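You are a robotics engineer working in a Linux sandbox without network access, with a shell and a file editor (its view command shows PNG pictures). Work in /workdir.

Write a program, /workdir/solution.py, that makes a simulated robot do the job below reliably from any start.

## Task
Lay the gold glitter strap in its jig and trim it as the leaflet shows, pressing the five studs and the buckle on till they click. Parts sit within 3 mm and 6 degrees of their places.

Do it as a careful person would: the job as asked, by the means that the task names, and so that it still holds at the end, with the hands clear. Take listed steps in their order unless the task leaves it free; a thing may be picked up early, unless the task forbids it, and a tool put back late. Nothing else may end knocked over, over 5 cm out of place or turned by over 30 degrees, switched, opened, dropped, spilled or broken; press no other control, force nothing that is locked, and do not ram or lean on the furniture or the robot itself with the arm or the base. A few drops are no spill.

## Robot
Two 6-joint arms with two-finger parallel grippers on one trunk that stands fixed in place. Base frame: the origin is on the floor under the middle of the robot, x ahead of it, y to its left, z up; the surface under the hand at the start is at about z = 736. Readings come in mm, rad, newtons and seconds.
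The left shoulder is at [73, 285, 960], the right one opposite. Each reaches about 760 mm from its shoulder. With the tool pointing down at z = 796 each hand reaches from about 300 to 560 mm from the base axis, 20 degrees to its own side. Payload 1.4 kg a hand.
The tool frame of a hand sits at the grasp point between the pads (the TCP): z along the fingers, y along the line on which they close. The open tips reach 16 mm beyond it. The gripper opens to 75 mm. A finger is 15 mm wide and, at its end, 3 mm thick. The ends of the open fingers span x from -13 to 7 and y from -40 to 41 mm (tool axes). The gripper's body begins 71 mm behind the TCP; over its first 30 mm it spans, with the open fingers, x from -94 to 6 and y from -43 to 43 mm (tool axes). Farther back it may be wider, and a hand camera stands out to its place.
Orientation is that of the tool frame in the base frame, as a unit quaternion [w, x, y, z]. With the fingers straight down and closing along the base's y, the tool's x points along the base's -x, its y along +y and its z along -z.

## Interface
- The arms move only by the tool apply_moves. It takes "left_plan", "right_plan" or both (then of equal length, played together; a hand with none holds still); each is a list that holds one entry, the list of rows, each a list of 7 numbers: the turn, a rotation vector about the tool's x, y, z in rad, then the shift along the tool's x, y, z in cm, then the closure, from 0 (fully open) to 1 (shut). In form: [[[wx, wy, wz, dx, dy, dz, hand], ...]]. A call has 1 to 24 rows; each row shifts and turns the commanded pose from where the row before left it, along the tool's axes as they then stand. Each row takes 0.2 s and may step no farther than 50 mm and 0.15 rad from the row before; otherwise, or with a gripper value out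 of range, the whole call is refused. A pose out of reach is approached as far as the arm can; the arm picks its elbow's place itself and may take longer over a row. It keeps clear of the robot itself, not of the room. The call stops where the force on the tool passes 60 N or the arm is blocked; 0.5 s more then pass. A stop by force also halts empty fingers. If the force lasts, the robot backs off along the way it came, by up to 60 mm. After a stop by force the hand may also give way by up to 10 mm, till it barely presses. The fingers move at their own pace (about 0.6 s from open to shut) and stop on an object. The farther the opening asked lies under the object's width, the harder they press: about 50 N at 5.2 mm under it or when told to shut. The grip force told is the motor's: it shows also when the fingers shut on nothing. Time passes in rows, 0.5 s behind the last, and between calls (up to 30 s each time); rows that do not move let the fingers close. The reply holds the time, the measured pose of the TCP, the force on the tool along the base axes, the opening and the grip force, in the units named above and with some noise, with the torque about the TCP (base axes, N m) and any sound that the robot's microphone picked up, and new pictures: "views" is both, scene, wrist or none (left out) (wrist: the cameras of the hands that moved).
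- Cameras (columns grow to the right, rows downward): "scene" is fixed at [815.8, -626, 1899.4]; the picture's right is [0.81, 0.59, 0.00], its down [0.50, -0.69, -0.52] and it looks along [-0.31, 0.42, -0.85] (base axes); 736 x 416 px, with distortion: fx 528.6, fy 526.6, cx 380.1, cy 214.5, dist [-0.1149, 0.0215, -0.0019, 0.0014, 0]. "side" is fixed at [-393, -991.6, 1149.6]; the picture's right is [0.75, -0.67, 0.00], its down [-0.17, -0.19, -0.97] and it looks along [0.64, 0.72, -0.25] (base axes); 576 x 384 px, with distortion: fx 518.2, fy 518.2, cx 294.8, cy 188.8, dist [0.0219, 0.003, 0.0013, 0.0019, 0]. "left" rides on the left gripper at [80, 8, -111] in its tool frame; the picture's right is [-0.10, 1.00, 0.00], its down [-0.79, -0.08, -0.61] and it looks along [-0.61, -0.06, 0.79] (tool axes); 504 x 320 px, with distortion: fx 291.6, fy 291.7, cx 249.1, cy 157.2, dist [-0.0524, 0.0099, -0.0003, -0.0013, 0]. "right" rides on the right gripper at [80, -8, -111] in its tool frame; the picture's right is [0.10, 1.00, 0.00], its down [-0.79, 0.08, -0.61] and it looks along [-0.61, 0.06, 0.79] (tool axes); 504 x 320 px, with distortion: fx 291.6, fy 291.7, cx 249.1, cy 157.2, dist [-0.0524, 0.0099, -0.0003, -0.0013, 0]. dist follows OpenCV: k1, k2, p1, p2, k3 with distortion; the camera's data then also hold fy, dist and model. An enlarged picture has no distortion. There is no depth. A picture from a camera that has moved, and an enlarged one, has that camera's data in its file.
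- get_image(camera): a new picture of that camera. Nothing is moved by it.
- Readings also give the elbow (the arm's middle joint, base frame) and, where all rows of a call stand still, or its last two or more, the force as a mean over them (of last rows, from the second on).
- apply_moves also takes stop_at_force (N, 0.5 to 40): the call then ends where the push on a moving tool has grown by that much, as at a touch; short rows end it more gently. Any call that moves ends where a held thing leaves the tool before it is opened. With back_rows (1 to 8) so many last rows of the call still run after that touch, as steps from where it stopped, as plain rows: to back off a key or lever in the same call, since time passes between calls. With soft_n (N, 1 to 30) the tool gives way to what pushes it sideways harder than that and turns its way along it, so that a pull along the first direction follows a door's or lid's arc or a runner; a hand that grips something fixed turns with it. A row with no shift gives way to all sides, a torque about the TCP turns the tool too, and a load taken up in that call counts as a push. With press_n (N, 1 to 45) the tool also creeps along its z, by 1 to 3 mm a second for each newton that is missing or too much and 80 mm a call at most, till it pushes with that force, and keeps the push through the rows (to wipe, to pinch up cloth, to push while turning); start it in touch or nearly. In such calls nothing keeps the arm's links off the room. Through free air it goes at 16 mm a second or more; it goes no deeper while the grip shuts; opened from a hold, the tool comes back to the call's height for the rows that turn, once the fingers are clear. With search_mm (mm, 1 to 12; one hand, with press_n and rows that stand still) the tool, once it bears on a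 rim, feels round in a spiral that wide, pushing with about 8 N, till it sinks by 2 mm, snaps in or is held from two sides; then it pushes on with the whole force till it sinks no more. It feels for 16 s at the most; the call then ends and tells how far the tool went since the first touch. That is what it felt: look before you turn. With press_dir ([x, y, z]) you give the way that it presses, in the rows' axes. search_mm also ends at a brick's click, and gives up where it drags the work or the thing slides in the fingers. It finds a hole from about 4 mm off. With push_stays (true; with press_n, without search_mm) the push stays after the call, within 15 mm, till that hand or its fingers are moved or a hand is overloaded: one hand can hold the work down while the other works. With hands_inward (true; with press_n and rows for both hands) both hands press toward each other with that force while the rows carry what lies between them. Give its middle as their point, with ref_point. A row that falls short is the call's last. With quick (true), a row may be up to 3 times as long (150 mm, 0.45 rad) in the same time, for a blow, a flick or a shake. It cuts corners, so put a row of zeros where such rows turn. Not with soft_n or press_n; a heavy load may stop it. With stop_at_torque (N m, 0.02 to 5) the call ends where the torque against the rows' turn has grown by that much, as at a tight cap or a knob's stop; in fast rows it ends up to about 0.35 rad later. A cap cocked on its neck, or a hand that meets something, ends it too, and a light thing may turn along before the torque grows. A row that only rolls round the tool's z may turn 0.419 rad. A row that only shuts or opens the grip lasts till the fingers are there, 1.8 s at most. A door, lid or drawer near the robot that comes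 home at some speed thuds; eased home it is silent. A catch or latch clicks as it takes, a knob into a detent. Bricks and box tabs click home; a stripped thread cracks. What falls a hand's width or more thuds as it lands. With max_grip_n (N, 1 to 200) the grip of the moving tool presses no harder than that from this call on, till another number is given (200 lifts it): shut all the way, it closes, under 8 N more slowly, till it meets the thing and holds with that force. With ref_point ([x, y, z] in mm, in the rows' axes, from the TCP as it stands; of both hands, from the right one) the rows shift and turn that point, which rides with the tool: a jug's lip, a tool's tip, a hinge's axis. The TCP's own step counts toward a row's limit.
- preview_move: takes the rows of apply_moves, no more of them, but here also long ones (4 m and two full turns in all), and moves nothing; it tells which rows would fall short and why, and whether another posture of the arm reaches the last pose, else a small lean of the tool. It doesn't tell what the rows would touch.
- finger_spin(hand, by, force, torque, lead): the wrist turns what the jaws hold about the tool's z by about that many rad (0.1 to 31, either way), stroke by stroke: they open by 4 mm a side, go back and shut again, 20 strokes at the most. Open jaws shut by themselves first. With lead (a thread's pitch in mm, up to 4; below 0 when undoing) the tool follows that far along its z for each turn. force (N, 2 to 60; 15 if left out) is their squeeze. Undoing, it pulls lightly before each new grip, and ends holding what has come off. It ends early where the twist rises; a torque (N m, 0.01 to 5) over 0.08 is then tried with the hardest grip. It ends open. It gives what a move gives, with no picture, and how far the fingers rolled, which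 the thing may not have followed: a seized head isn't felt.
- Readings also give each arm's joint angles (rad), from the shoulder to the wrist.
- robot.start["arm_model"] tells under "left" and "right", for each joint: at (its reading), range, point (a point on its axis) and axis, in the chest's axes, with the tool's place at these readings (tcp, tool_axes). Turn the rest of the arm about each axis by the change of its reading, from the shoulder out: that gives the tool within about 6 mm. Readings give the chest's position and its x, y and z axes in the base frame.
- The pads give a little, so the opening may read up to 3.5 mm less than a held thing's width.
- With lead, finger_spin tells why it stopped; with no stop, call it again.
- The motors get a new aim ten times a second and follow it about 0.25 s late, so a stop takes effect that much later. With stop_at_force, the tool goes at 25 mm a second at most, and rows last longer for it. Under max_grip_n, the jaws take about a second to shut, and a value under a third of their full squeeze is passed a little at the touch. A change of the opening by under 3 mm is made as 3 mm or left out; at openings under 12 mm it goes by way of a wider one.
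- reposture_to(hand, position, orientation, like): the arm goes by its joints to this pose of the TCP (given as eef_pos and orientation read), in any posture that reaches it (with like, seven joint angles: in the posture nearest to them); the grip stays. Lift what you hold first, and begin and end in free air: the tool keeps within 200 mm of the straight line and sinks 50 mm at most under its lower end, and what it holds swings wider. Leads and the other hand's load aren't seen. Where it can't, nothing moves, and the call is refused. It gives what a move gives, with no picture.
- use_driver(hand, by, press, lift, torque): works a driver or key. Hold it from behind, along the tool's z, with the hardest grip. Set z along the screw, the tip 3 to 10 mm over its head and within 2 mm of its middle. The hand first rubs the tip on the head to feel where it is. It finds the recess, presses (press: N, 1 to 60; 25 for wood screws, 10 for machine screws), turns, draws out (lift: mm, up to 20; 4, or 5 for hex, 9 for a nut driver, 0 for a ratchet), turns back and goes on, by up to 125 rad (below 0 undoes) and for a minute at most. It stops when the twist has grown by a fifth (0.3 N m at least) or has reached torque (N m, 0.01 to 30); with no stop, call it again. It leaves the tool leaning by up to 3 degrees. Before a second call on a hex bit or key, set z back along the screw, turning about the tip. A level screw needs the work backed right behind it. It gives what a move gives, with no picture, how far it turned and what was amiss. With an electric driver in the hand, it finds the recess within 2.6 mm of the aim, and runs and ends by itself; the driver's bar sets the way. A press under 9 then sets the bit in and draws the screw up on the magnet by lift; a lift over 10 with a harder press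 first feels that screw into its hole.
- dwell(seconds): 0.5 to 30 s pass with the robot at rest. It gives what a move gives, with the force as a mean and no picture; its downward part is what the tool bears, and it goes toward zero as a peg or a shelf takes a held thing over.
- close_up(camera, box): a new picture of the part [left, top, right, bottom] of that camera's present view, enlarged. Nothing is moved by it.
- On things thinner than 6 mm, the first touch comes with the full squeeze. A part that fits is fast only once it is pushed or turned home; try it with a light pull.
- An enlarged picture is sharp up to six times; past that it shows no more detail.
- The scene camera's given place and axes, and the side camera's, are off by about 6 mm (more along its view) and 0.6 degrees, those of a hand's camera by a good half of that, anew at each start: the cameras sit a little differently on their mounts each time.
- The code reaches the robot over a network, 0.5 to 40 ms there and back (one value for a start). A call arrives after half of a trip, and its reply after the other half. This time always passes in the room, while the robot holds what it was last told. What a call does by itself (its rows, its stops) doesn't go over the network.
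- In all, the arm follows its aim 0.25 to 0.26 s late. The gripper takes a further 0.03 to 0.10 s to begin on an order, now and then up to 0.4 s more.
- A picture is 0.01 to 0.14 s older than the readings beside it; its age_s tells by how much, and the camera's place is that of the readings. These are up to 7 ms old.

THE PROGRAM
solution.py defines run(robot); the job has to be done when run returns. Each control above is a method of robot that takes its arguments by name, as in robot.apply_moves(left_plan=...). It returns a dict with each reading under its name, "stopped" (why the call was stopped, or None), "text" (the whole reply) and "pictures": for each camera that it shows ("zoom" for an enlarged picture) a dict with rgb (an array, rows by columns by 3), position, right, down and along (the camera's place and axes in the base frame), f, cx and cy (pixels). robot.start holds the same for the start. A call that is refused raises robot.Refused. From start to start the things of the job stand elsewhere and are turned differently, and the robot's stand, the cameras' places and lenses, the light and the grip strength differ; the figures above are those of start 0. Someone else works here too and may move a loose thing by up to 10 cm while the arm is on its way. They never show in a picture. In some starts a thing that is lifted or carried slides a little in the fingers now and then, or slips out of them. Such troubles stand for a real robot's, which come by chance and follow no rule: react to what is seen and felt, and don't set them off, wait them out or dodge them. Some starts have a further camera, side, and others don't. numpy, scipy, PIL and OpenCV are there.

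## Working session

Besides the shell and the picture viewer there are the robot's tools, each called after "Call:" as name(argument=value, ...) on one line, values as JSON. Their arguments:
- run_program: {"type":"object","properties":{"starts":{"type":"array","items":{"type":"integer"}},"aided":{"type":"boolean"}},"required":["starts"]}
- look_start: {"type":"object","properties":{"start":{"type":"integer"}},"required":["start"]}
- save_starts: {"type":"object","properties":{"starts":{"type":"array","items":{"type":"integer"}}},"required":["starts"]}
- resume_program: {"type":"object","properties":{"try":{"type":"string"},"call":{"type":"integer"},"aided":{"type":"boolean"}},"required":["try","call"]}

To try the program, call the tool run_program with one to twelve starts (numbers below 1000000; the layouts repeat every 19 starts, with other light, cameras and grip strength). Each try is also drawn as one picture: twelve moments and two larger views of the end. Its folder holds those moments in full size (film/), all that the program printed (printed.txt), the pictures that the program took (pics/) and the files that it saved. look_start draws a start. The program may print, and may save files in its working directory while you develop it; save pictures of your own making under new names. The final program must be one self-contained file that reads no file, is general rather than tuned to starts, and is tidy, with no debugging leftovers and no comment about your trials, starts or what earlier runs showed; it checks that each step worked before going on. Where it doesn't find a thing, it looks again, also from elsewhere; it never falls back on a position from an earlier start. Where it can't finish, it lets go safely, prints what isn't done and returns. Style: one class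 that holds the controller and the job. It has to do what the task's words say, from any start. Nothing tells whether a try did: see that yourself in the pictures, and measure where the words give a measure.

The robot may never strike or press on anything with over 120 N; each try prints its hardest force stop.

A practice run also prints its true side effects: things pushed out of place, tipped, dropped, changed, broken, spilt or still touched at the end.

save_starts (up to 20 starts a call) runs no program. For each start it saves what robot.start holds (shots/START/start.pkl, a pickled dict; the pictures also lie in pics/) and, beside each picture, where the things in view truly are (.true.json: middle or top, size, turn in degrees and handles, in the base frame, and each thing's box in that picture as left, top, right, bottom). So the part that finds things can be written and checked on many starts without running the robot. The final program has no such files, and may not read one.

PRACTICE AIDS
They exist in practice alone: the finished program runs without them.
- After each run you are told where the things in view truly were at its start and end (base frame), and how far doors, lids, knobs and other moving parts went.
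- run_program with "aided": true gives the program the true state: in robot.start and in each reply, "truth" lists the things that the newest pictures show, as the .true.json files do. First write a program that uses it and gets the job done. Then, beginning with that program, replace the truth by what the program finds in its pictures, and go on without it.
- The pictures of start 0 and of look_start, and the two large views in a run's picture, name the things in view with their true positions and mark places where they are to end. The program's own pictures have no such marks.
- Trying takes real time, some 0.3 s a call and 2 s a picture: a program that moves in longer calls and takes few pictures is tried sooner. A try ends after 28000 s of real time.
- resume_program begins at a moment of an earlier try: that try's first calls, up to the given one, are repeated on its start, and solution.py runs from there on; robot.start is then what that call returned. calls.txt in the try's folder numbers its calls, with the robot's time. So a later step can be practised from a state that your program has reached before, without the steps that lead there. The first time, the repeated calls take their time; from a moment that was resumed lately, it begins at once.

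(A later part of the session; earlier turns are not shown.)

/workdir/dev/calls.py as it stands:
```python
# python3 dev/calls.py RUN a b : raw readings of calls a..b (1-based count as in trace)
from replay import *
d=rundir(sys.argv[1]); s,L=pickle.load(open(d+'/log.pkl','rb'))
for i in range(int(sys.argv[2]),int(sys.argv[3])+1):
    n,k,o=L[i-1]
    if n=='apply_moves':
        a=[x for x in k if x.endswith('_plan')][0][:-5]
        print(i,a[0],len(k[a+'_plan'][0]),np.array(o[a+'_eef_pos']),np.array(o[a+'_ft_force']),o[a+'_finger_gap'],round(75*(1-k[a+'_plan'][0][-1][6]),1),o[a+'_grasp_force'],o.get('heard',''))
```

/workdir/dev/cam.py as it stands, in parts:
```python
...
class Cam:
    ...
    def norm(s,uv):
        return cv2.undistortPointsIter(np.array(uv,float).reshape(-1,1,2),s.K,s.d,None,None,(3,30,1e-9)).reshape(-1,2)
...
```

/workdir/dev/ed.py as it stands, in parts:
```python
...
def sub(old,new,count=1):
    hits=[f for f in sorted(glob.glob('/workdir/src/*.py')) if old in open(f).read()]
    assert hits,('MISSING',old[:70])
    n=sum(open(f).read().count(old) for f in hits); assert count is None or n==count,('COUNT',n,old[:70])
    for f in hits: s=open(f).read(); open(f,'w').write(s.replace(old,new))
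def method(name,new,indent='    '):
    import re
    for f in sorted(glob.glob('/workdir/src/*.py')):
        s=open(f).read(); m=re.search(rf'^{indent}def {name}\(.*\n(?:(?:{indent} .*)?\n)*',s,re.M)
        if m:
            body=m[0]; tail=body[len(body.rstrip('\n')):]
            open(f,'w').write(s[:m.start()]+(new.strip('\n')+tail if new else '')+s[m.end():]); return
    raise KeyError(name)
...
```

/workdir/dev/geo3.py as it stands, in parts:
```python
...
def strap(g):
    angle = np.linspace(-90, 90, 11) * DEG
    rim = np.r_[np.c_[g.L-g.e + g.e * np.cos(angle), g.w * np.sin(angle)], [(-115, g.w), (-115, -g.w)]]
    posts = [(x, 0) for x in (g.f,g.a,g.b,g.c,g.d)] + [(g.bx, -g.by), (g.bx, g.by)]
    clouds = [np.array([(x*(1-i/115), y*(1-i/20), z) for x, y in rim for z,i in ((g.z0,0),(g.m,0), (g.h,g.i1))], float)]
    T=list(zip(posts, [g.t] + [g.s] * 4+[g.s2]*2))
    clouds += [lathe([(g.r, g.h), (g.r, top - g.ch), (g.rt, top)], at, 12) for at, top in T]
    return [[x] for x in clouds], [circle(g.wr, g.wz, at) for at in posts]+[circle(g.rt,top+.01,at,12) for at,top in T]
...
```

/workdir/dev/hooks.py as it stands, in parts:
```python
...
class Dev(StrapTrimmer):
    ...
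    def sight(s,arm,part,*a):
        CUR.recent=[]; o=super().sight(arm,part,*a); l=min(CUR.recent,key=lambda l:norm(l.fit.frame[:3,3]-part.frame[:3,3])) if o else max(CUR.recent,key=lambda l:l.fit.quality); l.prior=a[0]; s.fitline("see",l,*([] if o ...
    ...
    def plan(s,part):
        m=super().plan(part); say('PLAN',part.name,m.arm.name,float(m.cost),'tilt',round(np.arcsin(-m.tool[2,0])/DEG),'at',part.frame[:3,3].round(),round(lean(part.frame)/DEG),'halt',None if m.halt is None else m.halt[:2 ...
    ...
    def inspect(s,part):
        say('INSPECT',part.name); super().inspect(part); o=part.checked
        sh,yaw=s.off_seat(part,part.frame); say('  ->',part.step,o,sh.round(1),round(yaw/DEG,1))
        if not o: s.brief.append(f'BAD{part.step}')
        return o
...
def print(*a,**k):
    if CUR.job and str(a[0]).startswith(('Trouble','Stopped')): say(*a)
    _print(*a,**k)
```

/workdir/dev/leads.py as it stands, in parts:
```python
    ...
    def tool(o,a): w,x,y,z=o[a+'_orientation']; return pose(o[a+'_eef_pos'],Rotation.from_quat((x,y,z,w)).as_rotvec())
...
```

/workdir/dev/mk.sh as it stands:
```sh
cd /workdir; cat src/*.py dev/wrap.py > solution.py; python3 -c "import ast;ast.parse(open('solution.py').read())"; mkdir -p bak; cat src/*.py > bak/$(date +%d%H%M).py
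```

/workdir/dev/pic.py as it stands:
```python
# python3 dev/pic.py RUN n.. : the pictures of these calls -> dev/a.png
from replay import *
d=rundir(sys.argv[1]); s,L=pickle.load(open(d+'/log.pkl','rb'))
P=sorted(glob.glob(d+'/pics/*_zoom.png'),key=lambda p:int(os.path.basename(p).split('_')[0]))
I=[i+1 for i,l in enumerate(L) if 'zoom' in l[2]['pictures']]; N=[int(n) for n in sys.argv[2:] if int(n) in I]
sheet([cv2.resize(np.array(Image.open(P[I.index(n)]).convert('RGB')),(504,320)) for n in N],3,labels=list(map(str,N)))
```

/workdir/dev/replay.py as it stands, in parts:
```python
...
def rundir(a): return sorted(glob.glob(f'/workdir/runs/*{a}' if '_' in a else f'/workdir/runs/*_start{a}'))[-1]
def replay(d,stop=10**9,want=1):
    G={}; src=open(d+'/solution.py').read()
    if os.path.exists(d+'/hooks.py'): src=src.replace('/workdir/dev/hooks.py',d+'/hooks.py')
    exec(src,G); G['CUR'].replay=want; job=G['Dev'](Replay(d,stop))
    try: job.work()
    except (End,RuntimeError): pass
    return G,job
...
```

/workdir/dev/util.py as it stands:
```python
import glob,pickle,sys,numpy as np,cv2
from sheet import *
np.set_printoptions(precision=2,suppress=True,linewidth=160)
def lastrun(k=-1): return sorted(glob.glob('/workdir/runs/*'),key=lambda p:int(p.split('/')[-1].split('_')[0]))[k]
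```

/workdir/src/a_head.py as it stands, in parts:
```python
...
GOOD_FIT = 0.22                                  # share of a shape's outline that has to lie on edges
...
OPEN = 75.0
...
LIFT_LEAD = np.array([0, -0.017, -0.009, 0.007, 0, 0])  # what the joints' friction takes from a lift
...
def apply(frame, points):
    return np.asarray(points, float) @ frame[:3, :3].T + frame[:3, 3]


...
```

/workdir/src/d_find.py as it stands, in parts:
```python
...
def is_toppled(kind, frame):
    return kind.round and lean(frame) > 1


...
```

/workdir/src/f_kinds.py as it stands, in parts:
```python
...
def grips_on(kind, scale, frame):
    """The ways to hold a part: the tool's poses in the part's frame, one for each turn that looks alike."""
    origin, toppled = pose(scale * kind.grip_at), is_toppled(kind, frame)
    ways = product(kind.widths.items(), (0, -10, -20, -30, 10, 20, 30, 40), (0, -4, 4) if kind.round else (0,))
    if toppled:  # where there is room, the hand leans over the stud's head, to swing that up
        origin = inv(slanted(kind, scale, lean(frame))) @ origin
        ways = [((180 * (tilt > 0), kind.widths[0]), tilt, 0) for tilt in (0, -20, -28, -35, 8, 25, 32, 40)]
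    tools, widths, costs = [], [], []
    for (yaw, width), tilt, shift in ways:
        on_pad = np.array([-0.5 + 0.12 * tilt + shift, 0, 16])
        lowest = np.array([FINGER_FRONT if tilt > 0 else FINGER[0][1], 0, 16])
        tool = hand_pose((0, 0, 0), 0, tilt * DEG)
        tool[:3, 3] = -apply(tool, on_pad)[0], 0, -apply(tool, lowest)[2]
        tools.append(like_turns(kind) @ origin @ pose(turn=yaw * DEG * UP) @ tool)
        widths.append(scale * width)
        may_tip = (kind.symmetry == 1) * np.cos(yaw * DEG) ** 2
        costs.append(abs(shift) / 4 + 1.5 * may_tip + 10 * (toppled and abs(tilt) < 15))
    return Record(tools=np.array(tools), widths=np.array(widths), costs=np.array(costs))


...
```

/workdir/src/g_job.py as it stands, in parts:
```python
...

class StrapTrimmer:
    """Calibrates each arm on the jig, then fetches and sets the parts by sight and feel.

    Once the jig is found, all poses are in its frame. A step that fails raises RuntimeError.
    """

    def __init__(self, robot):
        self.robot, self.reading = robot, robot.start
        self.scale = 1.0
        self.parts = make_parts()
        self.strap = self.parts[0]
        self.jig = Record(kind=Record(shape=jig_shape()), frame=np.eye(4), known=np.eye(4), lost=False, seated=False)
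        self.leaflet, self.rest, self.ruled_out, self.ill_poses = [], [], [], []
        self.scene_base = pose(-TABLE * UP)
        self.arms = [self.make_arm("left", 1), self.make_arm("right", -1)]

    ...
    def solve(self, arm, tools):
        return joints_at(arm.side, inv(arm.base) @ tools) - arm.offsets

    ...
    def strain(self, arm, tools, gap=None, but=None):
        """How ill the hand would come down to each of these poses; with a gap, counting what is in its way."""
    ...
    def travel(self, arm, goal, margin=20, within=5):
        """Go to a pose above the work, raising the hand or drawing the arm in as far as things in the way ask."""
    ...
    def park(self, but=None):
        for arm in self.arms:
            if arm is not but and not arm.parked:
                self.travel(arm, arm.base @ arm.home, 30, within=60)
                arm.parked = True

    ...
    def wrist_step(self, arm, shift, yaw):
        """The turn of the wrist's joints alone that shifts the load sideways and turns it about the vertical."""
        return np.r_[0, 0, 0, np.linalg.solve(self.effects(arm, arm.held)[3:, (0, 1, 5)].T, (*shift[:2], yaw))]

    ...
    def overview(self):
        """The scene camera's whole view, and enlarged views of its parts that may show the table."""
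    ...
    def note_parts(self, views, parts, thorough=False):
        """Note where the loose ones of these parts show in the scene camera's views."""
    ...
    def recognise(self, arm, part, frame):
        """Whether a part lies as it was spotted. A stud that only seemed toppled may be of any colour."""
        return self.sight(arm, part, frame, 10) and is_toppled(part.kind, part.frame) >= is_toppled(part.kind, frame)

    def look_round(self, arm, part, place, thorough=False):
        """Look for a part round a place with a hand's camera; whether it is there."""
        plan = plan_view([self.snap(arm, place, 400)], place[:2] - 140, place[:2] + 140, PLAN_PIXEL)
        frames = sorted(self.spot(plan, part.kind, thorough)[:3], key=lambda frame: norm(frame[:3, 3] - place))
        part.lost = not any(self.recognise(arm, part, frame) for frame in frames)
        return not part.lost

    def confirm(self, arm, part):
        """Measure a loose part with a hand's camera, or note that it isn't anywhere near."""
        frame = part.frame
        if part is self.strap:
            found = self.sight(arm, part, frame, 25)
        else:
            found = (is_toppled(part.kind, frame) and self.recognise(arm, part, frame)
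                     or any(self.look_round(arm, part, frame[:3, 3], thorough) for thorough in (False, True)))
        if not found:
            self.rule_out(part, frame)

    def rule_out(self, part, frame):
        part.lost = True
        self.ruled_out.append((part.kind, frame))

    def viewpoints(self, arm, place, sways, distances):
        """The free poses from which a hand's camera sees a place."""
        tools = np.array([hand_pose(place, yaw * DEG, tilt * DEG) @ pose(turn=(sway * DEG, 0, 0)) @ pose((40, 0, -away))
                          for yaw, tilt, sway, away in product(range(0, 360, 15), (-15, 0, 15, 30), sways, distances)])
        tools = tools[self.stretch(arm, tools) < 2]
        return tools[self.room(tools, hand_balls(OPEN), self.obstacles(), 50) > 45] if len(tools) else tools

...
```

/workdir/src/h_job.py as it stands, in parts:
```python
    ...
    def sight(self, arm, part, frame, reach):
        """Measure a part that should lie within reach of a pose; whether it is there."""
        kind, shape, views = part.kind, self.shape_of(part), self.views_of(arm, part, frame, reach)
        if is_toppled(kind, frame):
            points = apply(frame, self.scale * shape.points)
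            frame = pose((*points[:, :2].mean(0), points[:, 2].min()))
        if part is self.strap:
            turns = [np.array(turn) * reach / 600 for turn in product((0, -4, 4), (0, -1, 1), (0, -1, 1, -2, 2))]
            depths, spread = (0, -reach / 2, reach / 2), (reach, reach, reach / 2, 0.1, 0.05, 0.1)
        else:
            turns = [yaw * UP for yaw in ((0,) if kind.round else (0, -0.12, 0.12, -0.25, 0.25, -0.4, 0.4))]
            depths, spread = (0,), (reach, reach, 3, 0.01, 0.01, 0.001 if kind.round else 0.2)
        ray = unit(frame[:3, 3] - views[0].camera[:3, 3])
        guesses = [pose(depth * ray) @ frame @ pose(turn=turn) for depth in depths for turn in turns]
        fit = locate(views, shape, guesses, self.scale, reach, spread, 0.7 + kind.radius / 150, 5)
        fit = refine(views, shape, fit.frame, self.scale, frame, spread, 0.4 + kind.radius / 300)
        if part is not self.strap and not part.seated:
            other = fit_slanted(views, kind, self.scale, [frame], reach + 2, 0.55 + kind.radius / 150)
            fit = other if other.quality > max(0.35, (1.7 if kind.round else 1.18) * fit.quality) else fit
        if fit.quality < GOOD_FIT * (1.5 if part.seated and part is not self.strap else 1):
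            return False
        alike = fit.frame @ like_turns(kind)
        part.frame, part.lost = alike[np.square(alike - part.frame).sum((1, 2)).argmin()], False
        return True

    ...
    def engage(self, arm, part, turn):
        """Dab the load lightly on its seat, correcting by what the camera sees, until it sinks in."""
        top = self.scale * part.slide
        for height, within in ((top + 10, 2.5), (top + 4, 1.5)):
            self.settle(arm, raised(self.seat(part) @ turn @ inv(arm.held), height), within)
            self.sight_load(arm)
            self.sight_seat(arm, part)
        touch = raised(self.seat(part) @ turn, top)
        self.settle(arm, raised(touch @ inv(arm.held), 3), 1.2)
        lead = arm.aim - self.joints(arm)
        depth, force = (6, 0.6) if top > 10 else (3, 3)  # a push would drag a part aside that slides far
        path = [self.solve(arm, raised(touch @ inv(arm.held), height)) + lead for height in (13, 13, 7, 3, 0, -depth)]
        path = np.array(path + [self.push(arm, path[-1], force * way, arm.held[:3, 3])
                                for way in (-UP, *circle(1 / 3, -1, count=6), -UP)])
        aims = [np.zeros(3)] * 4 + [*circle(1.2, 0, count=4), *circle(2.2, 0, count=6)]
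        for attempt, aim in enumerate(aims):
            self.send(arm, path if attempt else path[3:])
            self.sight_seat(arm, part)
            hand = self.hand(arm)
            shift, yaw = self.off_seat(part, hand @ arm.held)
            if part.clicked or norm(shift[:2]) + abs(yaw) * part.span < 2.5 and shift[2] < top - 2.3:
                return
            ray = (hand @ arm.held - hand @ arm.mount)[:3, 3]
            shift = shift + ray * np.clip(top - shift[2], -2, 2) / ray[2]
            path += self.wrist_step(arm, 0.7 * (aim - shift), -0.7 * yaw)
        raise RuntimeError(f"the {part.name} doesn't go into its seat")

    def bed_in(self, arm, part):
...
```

View /workdir/dev/a.png

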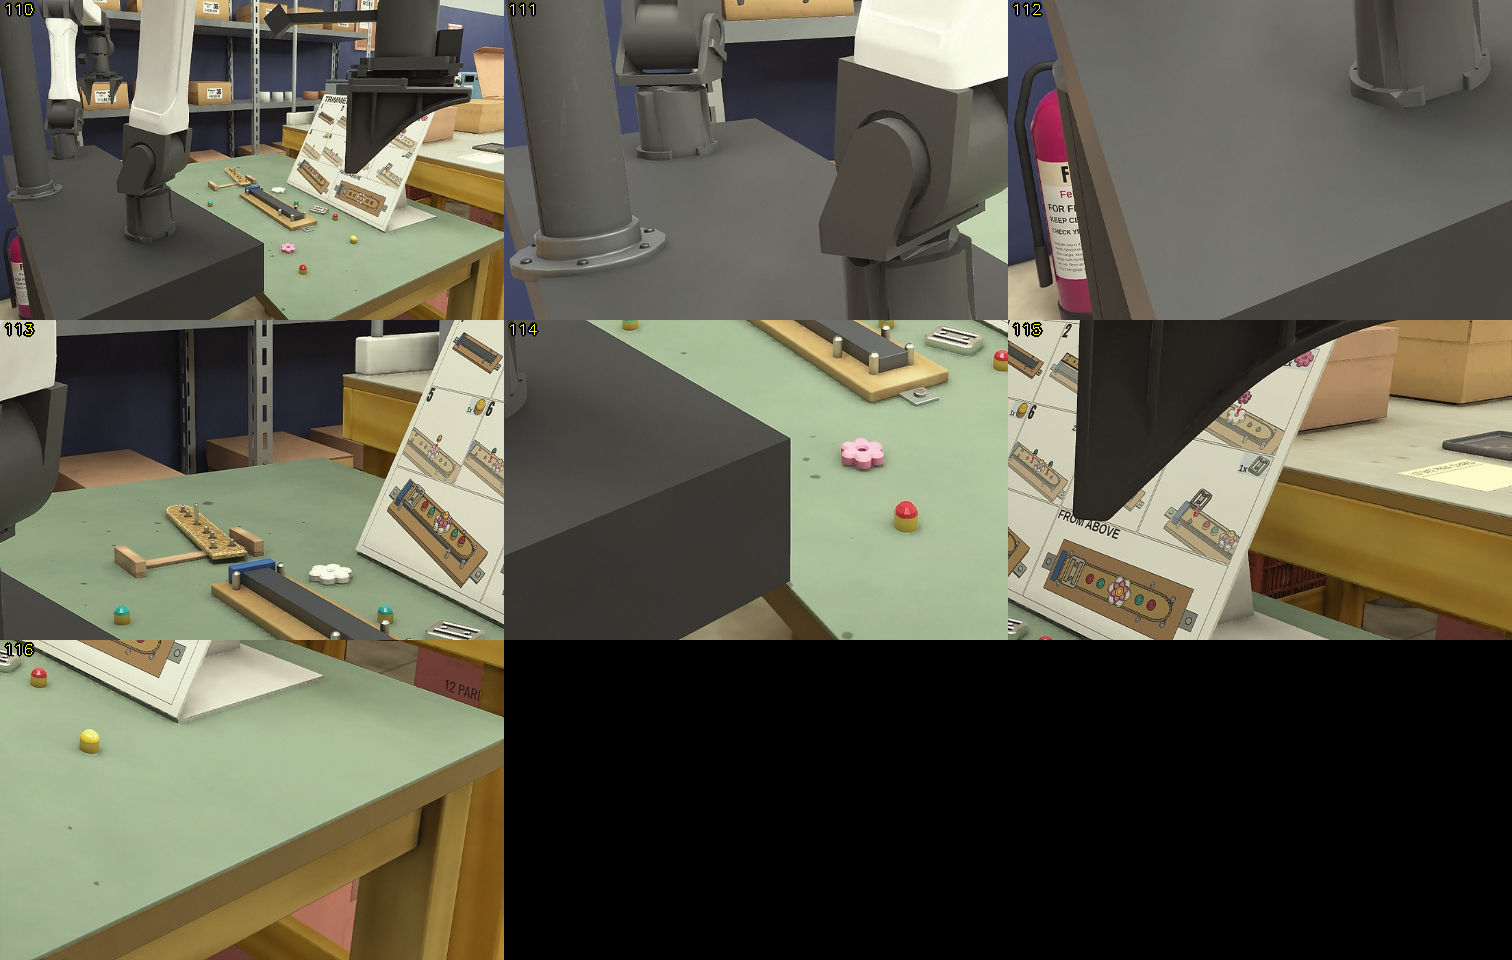

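```bash
cd /workdir/dev && python3 - <<'EOF'
import glob,re,numpy as np
rows=[]
for f in sorted(glob.glob('/workdir/runs/04[2-7]_*/trace.txt')):
    cur=None
    L=open(f).read().split('\n')
    for i,l in enumerate(L):
        m=re.match(r'\d+ (PLAN|INSPECT|FIND) (\w+)',l)
        if m: cur=m.groups()
        m=re.match(r'(\d+) see q ([\d.]+)',l)
        if m and cur and cur[1]=='strap': rows.append((f.split('/')[3],cur[0],int(m[1]),float(m[2]),'NO' in l))
for k in ('PLAN','INSPECT','FIND'):
    q=[r[3] for r in rows if r[1]==k and not r[0].endswith(('82','92'))]
    print(k,len(q),np.histogram(q,np.arange(0,0.85,0.05))[0])
print([r for r in rows if r[3]<0.42 and not r[0].endswith(('82','92'))])
EOF
python3 - <<'EOF'
import sys; sys.path.insert(0,'/workdir/dev')
from replay import *
G,job=replay(rundir('047_start82'),116,[0])
print(job.strap.frame.round(2), job.ruled_out[0][1].round(2))
print(G['apply'](job.scene_base,(570,205,740)))
EOF
```

```text
PLAN 228 [ 0  0  1  1  0  0  0  0  1  4  9 77 69 62  4  0]
INSPECT 620 [  0   0   2   0   2   0   7  18  52 119 185 124  95  16   0   0]
FIND 0 [0 0 0 0 0 0 0 0 0 0 0 0 0 0 0 0]
[('042_start40', 'INSPECT', 141, 0.41, False), ('042_start40', 'INSPECT', 438, 0.41, False), ('042_start40', 'INSPECT', 492, 0.38, False), ('042_start40', 'INSPECT', 551, 0.38, False), ('042_start40', 'INSPECT', 618, 0.39, False), ('042_start40', 'INSPECT', 624, 0.39, False), ('042_start40', 'INSPECT', 654, 0.4, False), ('042_start43', 'INSPECT', 464, 0.39, False), ('042_start45', 'INSPECT', 305, 0.39, False), ('042_start45', 'INSPECT', 354, 0.37, False), ('042_start45', 'INSPECT', 406, 0.38, False), ('042_start45', 'INSPECT', 451, 0.32, False), ('042_start45', 'INSPECT', 496, 0.36, False), ('042_start45', 'INSPECT', 566, 0.33, False), ('042_start45',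 'INSPECT', 572, 0.34, False), ('042_start49', 'PLAN', 106, 0.1, True), ('043_start38', 'INSPECT', 129, 0.23, True), ('043_start38', 'INSPECT', 131, 0.22, True), ('043_start38', 'INSPECT', 672, 0.41, False), ('043_start38', 'INSPECT', 772, 0.39, False), ('043_start38', 'INSPECT', 778, 0.38, False), ('043_start53', 'INSPECT', 557, 0.41, False), ('043_start53', 'INSPECT', 563, 0.41, False), ('043_start54', 'PLAN', 133, 0.19, True), ('043_start55', 'INSPECT', 635, 0.12, True), ('043_start55', 'INSPECT', 637, 0.12, True), ('044_start64', 'INSPECT', 609, 0.41, False), ('046_start71', 'INSPECT', 305, 0.4, False), ('046_start71', 'INSPECT', 430, 0.35, False), ('046_start71', 'INSPECT', 538, 0.31, False), ('046_start76', 'INSPECT', 681, 0.35, False), ('046_start76', 'INSPECT', 687, 0.34, False), ('046_start78', 'INSPECT', 622, 0.41, False), ('046_start80', 'INSPECT', 491, 0.4, False), ('046_start80', 'INSPECT', 536, 0.4, False), ('046_start80', 'INSPECT', 598, 0.41, False), ('046_start80', 'INSPECT', 604, 0.4, False), ('047_start83', 'INSPECT', 477, 0.38, False), ('047_start83', 'INSPECT', 603, 0.38, False), ('047_start83', 'INSPECT', 609, 0.39, False), ('047_start83', 'INSPECT', 641, 0.36, False), ('047_start83', 'INSPECT', 659, 0.36, False), ('047_start85', 'INSPECT', 502, 0.4, False), ('047_start85', 'INSPECT', 576, 0.38, False), ('047_start85', 'INSPECT', 613, 0.4, False), ('047_start85', 'INSPECT', 619, 0.39, False), ('047_start89', 'INSPECT', 515, 0.4, False), ('047_start89', 'INSPECT', 570, 0.41, False)]
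Trouble with the strap: the strap is out of reach
[[  -0.97   -0.25    0.05 -272.89]
 [   0.23   -0.79    0.57   18.38]
 [  -0.1     0.56    0.82   18.8 ]
 [   0.      0.      0.      1.  ]] [[  -0.97   -0.25    0.05 -272.89]
 [   0.23   -0.79    0.57   18.38]
 [  -0.1     0.56    0.82   18.8 ]
 [   0.      0.      0.      1.  ]]
[-319.32   32.29    3.42]
```

```bash
cd /workdir && grep -n "PLAN second red" -A36 runs/047_start86/trace.txt | cut -c1-150 | sed -n 7,34p; echo; grep -n "PLAN second red" -A45 runs/047_start90/trace.txt | cut -c1-150 | sed -n 7,32p; echo; grep -n "\-> 2 " runs/047_start83/trace.txt
```

```text
201-467 load q 0.64 [-0.8 -0.3 0.6 0.1 -0.1 -0. ] sd 0.40 alt 0.64
202-469 ENGAGE q [ 0.54 0.68 1.53 0.94 0.01 -1.55] yaw 30
203-472 load q 0.64 [ 0.7 0.5 0.6 -0.1 0.1 -0. ] sd 0.40 alt 0.64
204-473 seat q 0.51 [-1.5 -4.6 -0.3 -0.1 0.2 0. ] sd 0.60 OFF [ 0.3 4.9 19.6] 0.00 true [ 0.1 3.6 20.6] 1 F 1.20
205-475 load q 0.62 [ 0.7 0.5 0.6 -0.1 0.1 -0. ] sd 0.40 alt 0.62
206-476 seat q 0.51 [-2.3 -5. -0.3 -0. 0.2 0.1] sd 0.60 OFF [ 1.9 1.3 12.3] 0.00 true [ 0.8 0.5 13.6] 1 F 0.20
207-478 settle 2 [-0.1 -0.4 -0.5 0.5 -0. -0.3]
208-480 seat q 0.50 [-1.2 -4.8 -0.5 -0. 0.3 0.2] sd 0.60 OFF [-2.1 -0.7 7.3] 0.00 true [-2.4 -1.2 8.6] 0 F 4.70
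209-482 seat q 0.46 [-0.9 -4.8 -0.6 0.1 0.3 0.2] sd 0.60 OFF [-2.1 1.6 7.1] 0.00 true [-2.2 0.8 8.6] 1 F 6.90
210-484 seat q 0.50 [-1. -4. -0.7 0. 0.4 0.2] sd 0.60 OFF [ 4.8 -9. 6.7] 0.00 true [ 3.7 -9.9 7.6] 2 F 7.40
211-486 seat q 0.51 [-1.5 -4.4 -0.6 -0. 0.4 0.2] sd 0.60 OFF [ 4.6 -9. 6.5] 0.00 true [ 3.7 -9.9 7.6] 2 F 7.20
212-488 seat q 0.52 [-1.6 -4.1 -0.6 0. 0.3 0.2] sd 0.60 OFF [ 4.2 -8.9 6.4] 0.00 true [ 2.7 -9.8 7.6] 2 F 6.70
213-490 seat q 0.50 [-1.7 -3.6 -0.6 0. 0.3 0.2] sd 0.60 OFF [ 4.3 -9. 6.2] 0.00 true [ 3.7 -9.9 7.6] 1 F 7.80
214-492 seat q 0.49 [-1.6 -3.2 -0.6 0. 0.3 0.2] sd 0.60 OFF [ 4.3 -9.1 6.3] 0.00 true [ 3.7 -9.9 7.6] 1 F 8.40
215-494 seat q 0.50 [-1.3 -2.5 -0.7 0. 0.4 0.1] sd 0.60 OFF [ 4.3 -9.3 6.3] 0.00 true [ 3.7 -9.9 7.6] 1 F 8.90
216-496 seat q 0.49 [-1.6 -2.8 -0.8 0.1 0.4 0.2] sd 0.60 OFF [ 4.1 -8.9 6.5] 0.00 true [ 3.7 -9.9 7.6] 1 F 10.70
217-498 seat q 0.48 [-1.8 -2.2 -0.7 0.1 0.4 0.2] sd 0.60 OFF [ 4.3 -9.2 6.3] 0.00 true [ 3.7 -9.9 7.6] 1 F 10.30
218-500 seat q 0.50 [-1.2 -1.7 -0.7 0. 0.4 0.1] sd 0.60 OFF [ 4. -9.2 6.1] 0.00 true [ 3.7 -9.9 7.6] 1 F 11.80
219-502 seat q 0.49 [-1.7 -1.4 -0.6 0.1 0.4 0.1] sd 0.50 OFF [ 4.2 -9.2 5.9] 0.00 true [ 3.7 -9.9 7.6] 1 F 13.30
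220-504 seat q 0.49 [-1.8 -1.1 -0.6 0. 0.4 0. ] sd 0.50 OFF [ 4.2 -9.1 6. ] 0.00 true [ 3.7 -9.9 7.6] 1 F 11.90
221-506 seat q 0.48 [-1.6 -0.9 -0.7 0. 0.5 0.1] sd 0.50 OFF [ 4.2 -8.8 6.1] 0.00 true [ 3.7 -9.9 7.6] 1 F 13.70
222-506 Trouble with the second red stud: the second red stud doesn't go into its seat
223-506 BACKOFF
224-516 INSPECT strap
225-520 seat q 0.59 [ 0.7 -0.9 0.7 -0.4 0.2 0.1] sd 0.20
226-522 see q 0.53 [-1.1 1. 0.4 -0.2 -0.2 0.1] sd 0.20
227-522 -> 0 True [-1.1 1. 0.4] 0.10
228:522 PLAN second red stud right 0.58 tilt 0 at [280. 104. 0.] 1 halt None t 763.10

211-546 load q 0.65 [-0.1 0.4 1. 0.4 0.2 0. ] sd 0.50 alt 0.66
212-549 ENGAGE q [ 0.34 0.98 1.05 1.11 0.18 -1.69] yaw 20
213-552 load q 0.60 [-0.1 -0.4 0.9 -0.5 0.1 0. ] sd 0.50 alt 0.61
214-553 seat q 0.47 [-0.7 -3. -0.3 0. 0.1 0.3] sd 0.60 OFF [-0.6 3.8 18.9] 0.00 true [-0.9 3.5 20.1] 1 F 0.60
215-555 load q 0.62 [-0.1 -0.4 1. -0.5 0.2 0. ] sd 0.50 alt 0.63
216-556 seat q 0.45 [-0.9 -3.3 -0.2 0. 0.1 0.3] sd 0.60 OFF [ 1. -0.1 9.9] 0.00 true [ 0.6 -0.3 11.1] 1 F 0.50
217-556 settle 0 [ 0.9 -0.1 0.4 0.3 -0.3 0.1]
218-558 seat q 0.42 [-0.7 -3.3 -0.5 0.1 0.2 0.2] sd 0.60 OFF [ 0.1 -0.4 1. ] 0.00 true [-0.3 -0.2 2.1] 0 F 2.60
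219-558 PRESS grip
220-559 [ 0.5 0.8 -1.8 0.6 -0.4 -0.1] [1.1, 0.4, 9.8] 12.80
221-560 [ 2.9 3.5 -4.3 1.1 -0.6 -0.4] [-5.6, -1.8, 20.6] 12.80
222-561 HEARD snap None
223-561 [ 3.9 3.4 -6.6 1.1 -0.8 -0.4] [-5.1, -0.8, 29.5] 12.80
224-562 [ 1.6 1.5 -3.3 1.3 -0.1 -0.2] [3.2, 1.6, 12.3] 12.80
225-563 [ 0.8 2.1 -1.9 1.4 0. -0.2] [0.6, 0.1, 6.4] 12.80
226-565 INSPECT strap
227-569 seat q 0.64 [-0.4 1. 1.7 0.2 0.1 0.3] sd 0.10
228-571 see q 0.50 [ 0.3 -1.9 -0.6 0.1 -0. -0.7] sd 0.20
229-571 -> 0 False [ 0.3 -1.9 -0.6] -0.70
230-571 PLAN strap right 2.90 tilt -20 at [ 0. -1. 23.] 0 halt None t 811.50
231-576 see q 0.46 [-1.7 -0. -1.1 -0.5 0.2 0. ] sd 0.40
232-581 see q 0.51 [ 1.2 0. 0.4 -0.1 -0.3 -0. ] sd 0.20
233-590 see q 0.53 [0.6 2. 0.7 0. 0. 0. ] sd 0.20
234-593 settle 3 [-0.6 0.1 0.3 0.4 0.2 0.7]
235-594 gap 12.80 49.30
236-597 load q 0.57 [-0.1 0.3 -0.1 -0.2 -0.3 -0. ] sd 0.20 alt 0.57

74:284 -> 2 True [ 0.5 0.1 -0.2] 0.10
273:635 -> 2 False [-0.8 0.6 0.1] -0.40
281:643 -> 2 True [-0.6 0.1 0. ] -0.60
317:663 -> 2 True [-0.7 0.1 -0.1] -0.50
```

```bash
cd /workdir/dev && python3 pic.py 047_start86 480 482 484 486 496 506; python3 calls.py 047_start86 478 492 | cut -c1-200
```

```text
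478 r 2 [388.1 -42.3 797.8] [-0.5  0.7  1. ] 14.4 0.0 57.0 
479 r 11 [388.1 -41.4 795.1] [-0.7 -0.7  4.7] 14.4 0.0 56.5 
481 r 15 [390.4 -41.5 794.8] [-1.6 -1.   6.9] 14.4 0.0 57.1 
483 r 15 [381.9 -48.9 794. ] [ 0.4 -0.4  7.4] 14.4 0.0 56.9 
485 r 15 [381.5 -48.2 793.8] [-2.1 -3.1  7.2] 14.4 0.0 57.3 
487 r 15 [381.8 -47.7 793.8] [-3.  -1.7  6.7] 14.4 0.0 56.9 
489 r 15 [382.1 -47.7 793.7] [-3.4 -1.5  7.8] 14.4 0.0 57.1 
491 r 15 [382.3 -47.8 793.7] [-3.9 -3.2  8.4] 14.4 0.0 57.1 
```

View /workdir/dev/a.png

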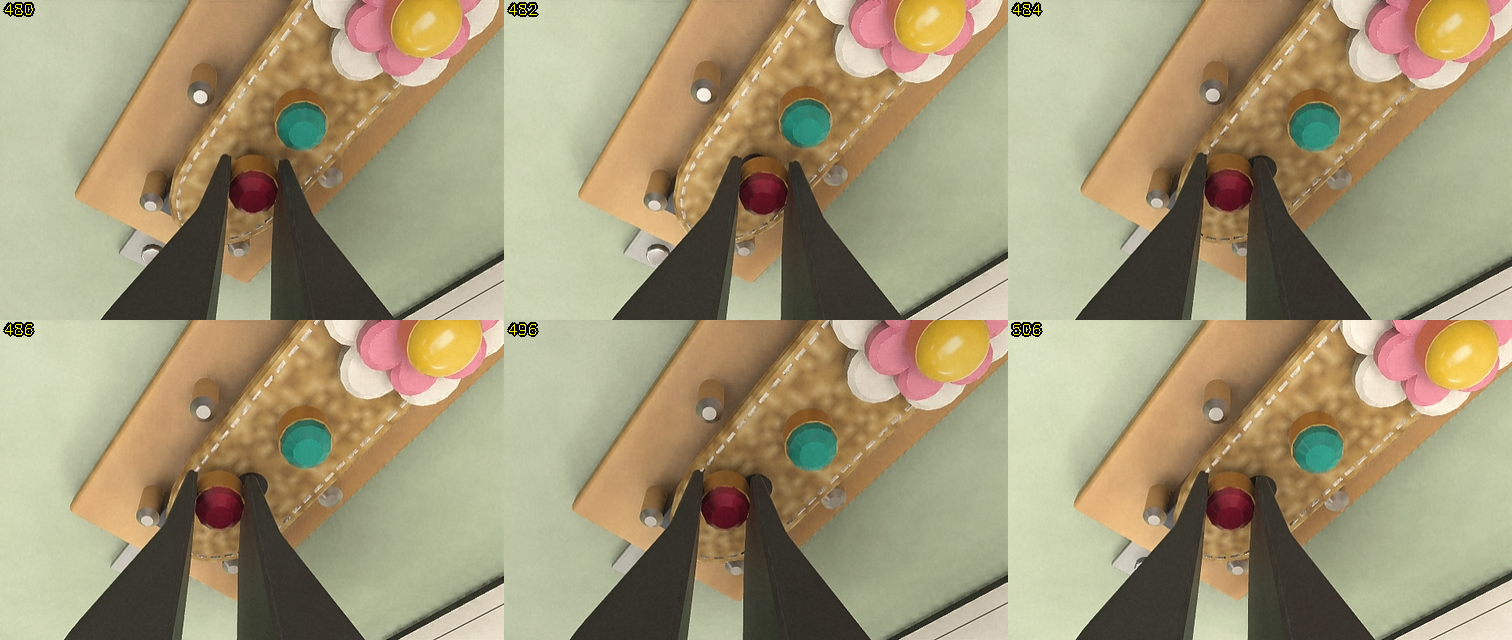

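```bash
cd /workdir && sed -n 262,284p runs/047_start83/trace.txt | cut -c1-150; cd dev; python3 - <<'EOF'
import glob,re,numpy as np,collections
rows=collections.defaultdict(list)
for f in sorted(glob.glob('/workdir/runs/04[4-7]_*/trace.txt')):
    cur=None
    for l in open(f).read().split('\n'):
        m=re.match(r'\d+ (PLAN|INSPECT|FIND) (.*)',l)
        if m: cur=m.groups()
        m=re.match(r'(\d+) see q ([\d.]+)',l)
        if m and cur and cur[0]=='INSPECT': rows[cur[1]].append(float(m[2]))
for k,q in rows.items(): print(k,len(q),np.sort(q)[:8],np.median(q))
EOF
```

```text
611 INSPECT small pink ring
612 seat q 0.34 [-0.1 -0.1 0.1 0.2 -0. -0.1] sd 0.40 true [-0.3 0.1 0.7] 0
613 see q 0.50 [-0.5 0.4 -0.4 0.1 -0.1 -5.7] sd 0.40
616 see q 0.52 [-0.6 -0.1 -0.3 -0. -0.2 -0.1] sd 0.40
624 see q 0.55 [ 0.3 -0.1 0.6 -0.1 -0.1 -0. ] sd 0.30
625 settle 1 [-0.6 -0.9 -0.3 0.1 0.1 -0.3]
626 gap 26.90 55.40
628 load q 0.48 [ 0.7 -0.5 0.6 0.1 -0.2 2.8] sd 0.40 alt 0.49
629 seat q 0.37 [ 0.4 -0.5 -0.1 0.1 -0.3 -0.4] sd 0.50 OFF [-0.7 -0.2 0.5] -2.60 true [-0.3 0.1 1.7] 0 F 0.40
631 load q 0.50 [ 0.7 -0.5 0.7 0.1 -0.2 2.7] sd 0.40 alt 0.50
632 seat q 0.40 [ 0.1 -0.2 -0.2 0.1 -0.1 -0.3] sd 0.50 OFF [0.1 0.5 0.5] -0.70 true [-0.3 0.1 0.7] 1 F 1.80
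635 -> 2 False [-0.8 0.6 0.1] -0.40
635 INSPECT strap
639 seat q 0.51 [-0.8 0.1 0.9 -0.1 -0.1 0.2] sd 0.10
641 see q 0.36 [-0.2 -1.1 0.1 0.3 0.1 0.2] sd 0.20
641 -> 0 True [-0.2 -1.1 0.1] 0.20
641 INSPECT small pink ring
642 seat q 0.34 [-0.1 0.1 -0.2 0.1 0.1 -0. ] sd 0.40 true [-0.3 0.1 0.7] 0
643 see q 0.51 [-0.6 0.1 0. 0.1 -0.2 -0.6] sd 0.40
643 -> 2 True [-0.6 0.1 0. ] -0.60
643 INSPECT yellow stud
644 seat q 0.35 [-0. 0.2 -0.2 0.1 -0. -0.1] sd 0.30 true [0.7 0.2 1. ] 0
645 see q 0.55 [-0.1 0. 0.2 -0. -0. 0. ] sd 0.50
strap 371 [0.31 0.34 0.35 0.35 0.36 0.36 0.38 0.38] 0.53
large white ring 71 [0.5  0.51 0.53 0.53 0.53 0.53 0.54 0.54] 0.57
small pink ring 77 [0.5  0.5  0.51 0.51 0.51 0.52 0.52 0.52] 0.56
yellow stud 70 [0.47 0.49 0.5  0.5  0.52 0.53 0.53 0.53] 0.58
first teal stud 70 [0.43 0.5  0.51 0.51 0.52 0.52 0.52 0.53] 0.59
second teal stud 70 [0.49 0.51 0.51 0.54 0.54 0.55 0.55 0.56] 0.62
first red stud 70 [0.5  0.54 0.55 0.55 0.57 0.58 0.58 0.59] 0.64
second red stud 70 [0.48 0.51 0.52 0.57 0.58 0.58 0.59 0.6 ] 0.67
buckle 72 [0.25 0.28 0.49 0.49 0.5  0.54 0.54 0.54] 0.62
```

```bash
cd /workdir/dev && cat ed.py && python3 - <<'EOF'
from ed import *
import inspect
print(inspect.signature(sub),inspect.signature(method))
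EOF
```

```text
import glob
def sub(old,new,count=1):
    hits=[f for f in sorted(glob.glob('/workdir/src/*.py')) if old in open(f).read()]
    assert hits,('MISSING',old[:70])
    n=sum(open(f).read().count(old) for f in hits); assert count is None or n==count,('COUNT',n,old[:70])
    for f in hits: s=open(f).read(); open(f,'w').write(s.replace(old,new))
def method(name,new,indent='    '):
    import re
    for f in sorted(glob.glob('/workdir/src/*.py')):
        s=open(f).read(); m=re.search(rf'^{indent}def {name}\(.*\n(?:(?:{indent} .*)?\n)*',s,re.M)
        if m:
            body=m[0]; tail=body[len(body.rstrip('\n')):]
            open(f,'w').write(s[:m.start()]+(new.strip('\n')+tail if new else '')+s[m.end():]); return
    raise KeyError(name)
def func(name,new): method(name,new,'')
(old, new, count=1) (name, new, indent='    ')
```

```bash
cd /workdir/dev && python3 - <<'EOF'
from ed import *
method('find','''
    def scan(self, place):
        """Look for all missing parts round a place, with the camera of the hand on that side."""
        arm = self.arms[int(apply(inv(self.scene_base), place)[1] < 0)]
        tools = self.viewpoints(arm, place, (0,), (110, 180))
        if len(tools):
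            arm.gap = OPEN
            self.travel(arm, tools[(self.strain(arm, tools) + self.solve(arm, tools)[:, 5] ** 2).argmin()], 45)
            for part in self.parts:
                if part.lost:
                    self.look_round(arm, part, place, thorough=True)

    def find(self, part):
        """Search for a missing part: by the scene camera, then by the hands', outward from where it seemed to be."""
        part.sought = True
        self.park()
        views = self.overview()
        self.note_parts(views, self.parts)
        if part.lost and sum(kind is part.kind for kind, _ in self.ruled_out) < 4:
            self.note_parts(views, [part], thorough=True)
        for place in sorted(product(range(-350, 351, 140), (-130, 0, 130), [0]),
                            key=lambda place: norm(place - part.frame[:3, 3]) + 150 * self.scanned.count(place)):
            if part.lost:
                self.scanned.append(place)
                self.scan(np.array(place, float))
        if part.lost:
            self.ruled_out.clear()
            raise RuntimeError(f"the {part.name} is nowhere to be seen")
''')
sub("self.leaflet, self.rest, self.ruled_out, self.ill_poses = [], [], [], []","self.leaflet, self.rest, self.ruled_out, self.scanned, self.ill_poses = [], [], [], [], []")
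method('confirm','''
    def confirm(self, arm, part):
        """Measure a loose part with a hand's camera, or note that it isn't anywhere near."""
        frame = part.frame
        if part is self.strap:
            found = self.sight(arm, part, frame, 25)
        else:
            found = is_toppled(part.kind, frame) and self.recognise(arm, part, frame)
        if not found and not any(self.look_round(arm, part, frame[:3, 3], thorough) for thorough in (False, True)):
            self.rule_out(part, frame)
''')
sub("""        if fit.quality < GOOD_FIT * (1.5 if part.seated and part is not self.strap else 1):
""","""        mistakable = part.seated != (part is self.strap)  # a trim for the glitter, a loose strap for the jig's plate
        if fit.quality < GOOD_FIT * (1.6 if mistakable else 1):
""")
sub("(0, -10, -20, -30, 10, 20, 30, 40), (0, -4, 4)","(0, -10, -20, -30, 10, 20, 30, 40, 47), (0, -4, 4)")
sub("""            path += self.wrist_step(arm, 0.7 * (aim - shift), -0.7 * yaw)
""","""            path += self.wrist_step(arm, 0.7 * (aim - shift), -0.7 * yaw)
            path[:2] += LIFT_LEAD * min(1, norm(shift[:2]) / 10) ** 2  # far off, the load may hang behind its post
""")
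EOF
cat > t60.py <<'EOF'
from replay import *
import copy
d=rundir('047_start88'); G,job=replay(d,322,[0])
N={}; exec(''.join(open(f).read() for f in sorted(glob.glob('/workdir/src/*.py'))),N)
j=N['StrapTrimmer'].__new__(N['StrapTrimmer']); vars(j).update(vars(job))
p=j.parts[3]; p.lost=False; print(p.frame[:3,3], N['apply'](np.linalg.inv(j.arms[1].base),p.frame[:3,3]), j.leaflet[0].min(0))
F=p.frame.copy()
for dx in (0,10,20,30,40):
    p.frame=N['pose'](j.arms[1].base[:3,0]*dx)@F; p.lost=False
    try: m=j.plan(p); print(dx,m.arm.name,m.cost,np.arcsin(-m.tool[2,0])*57.3,m.halt[:2,3], j.solve(m.arm,p.frame@m.tool).round(2))
    except RuntimeError as e: print(dx,e)
EOF
python3 t60.py; awk 'length>120' ../src/*.py; python3 pic.py 047_start88 321 322 357
```

```text
Trouble with the yellow stud: the yellow stud is out of reach
[142.47 137.04  -1.23] [667.78 -28.71 727.93] [-273.33  166.27   -0.17]
0 right 10.464791466927831 47.00346208545929 [  0. -80.] [0.43 1.3  0.86 0.19 0.06 0.1 ]
10 right 11.010875165275902 47.00346208545929 [  0. -80.] [0.42 1.36 0.73 0.25 0.06 0.1 ]
20 right 14.928370278989519 47.00346208545929 [  0. -80.] [0.42 1.42 0.61 0.32 0.07 0.11]
30 the yellow stud is out of reach
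40 the yellow stud is out of reach
```

```bash
cd /workdir && sh dev/mk.sh
```

```text
(no output)
```

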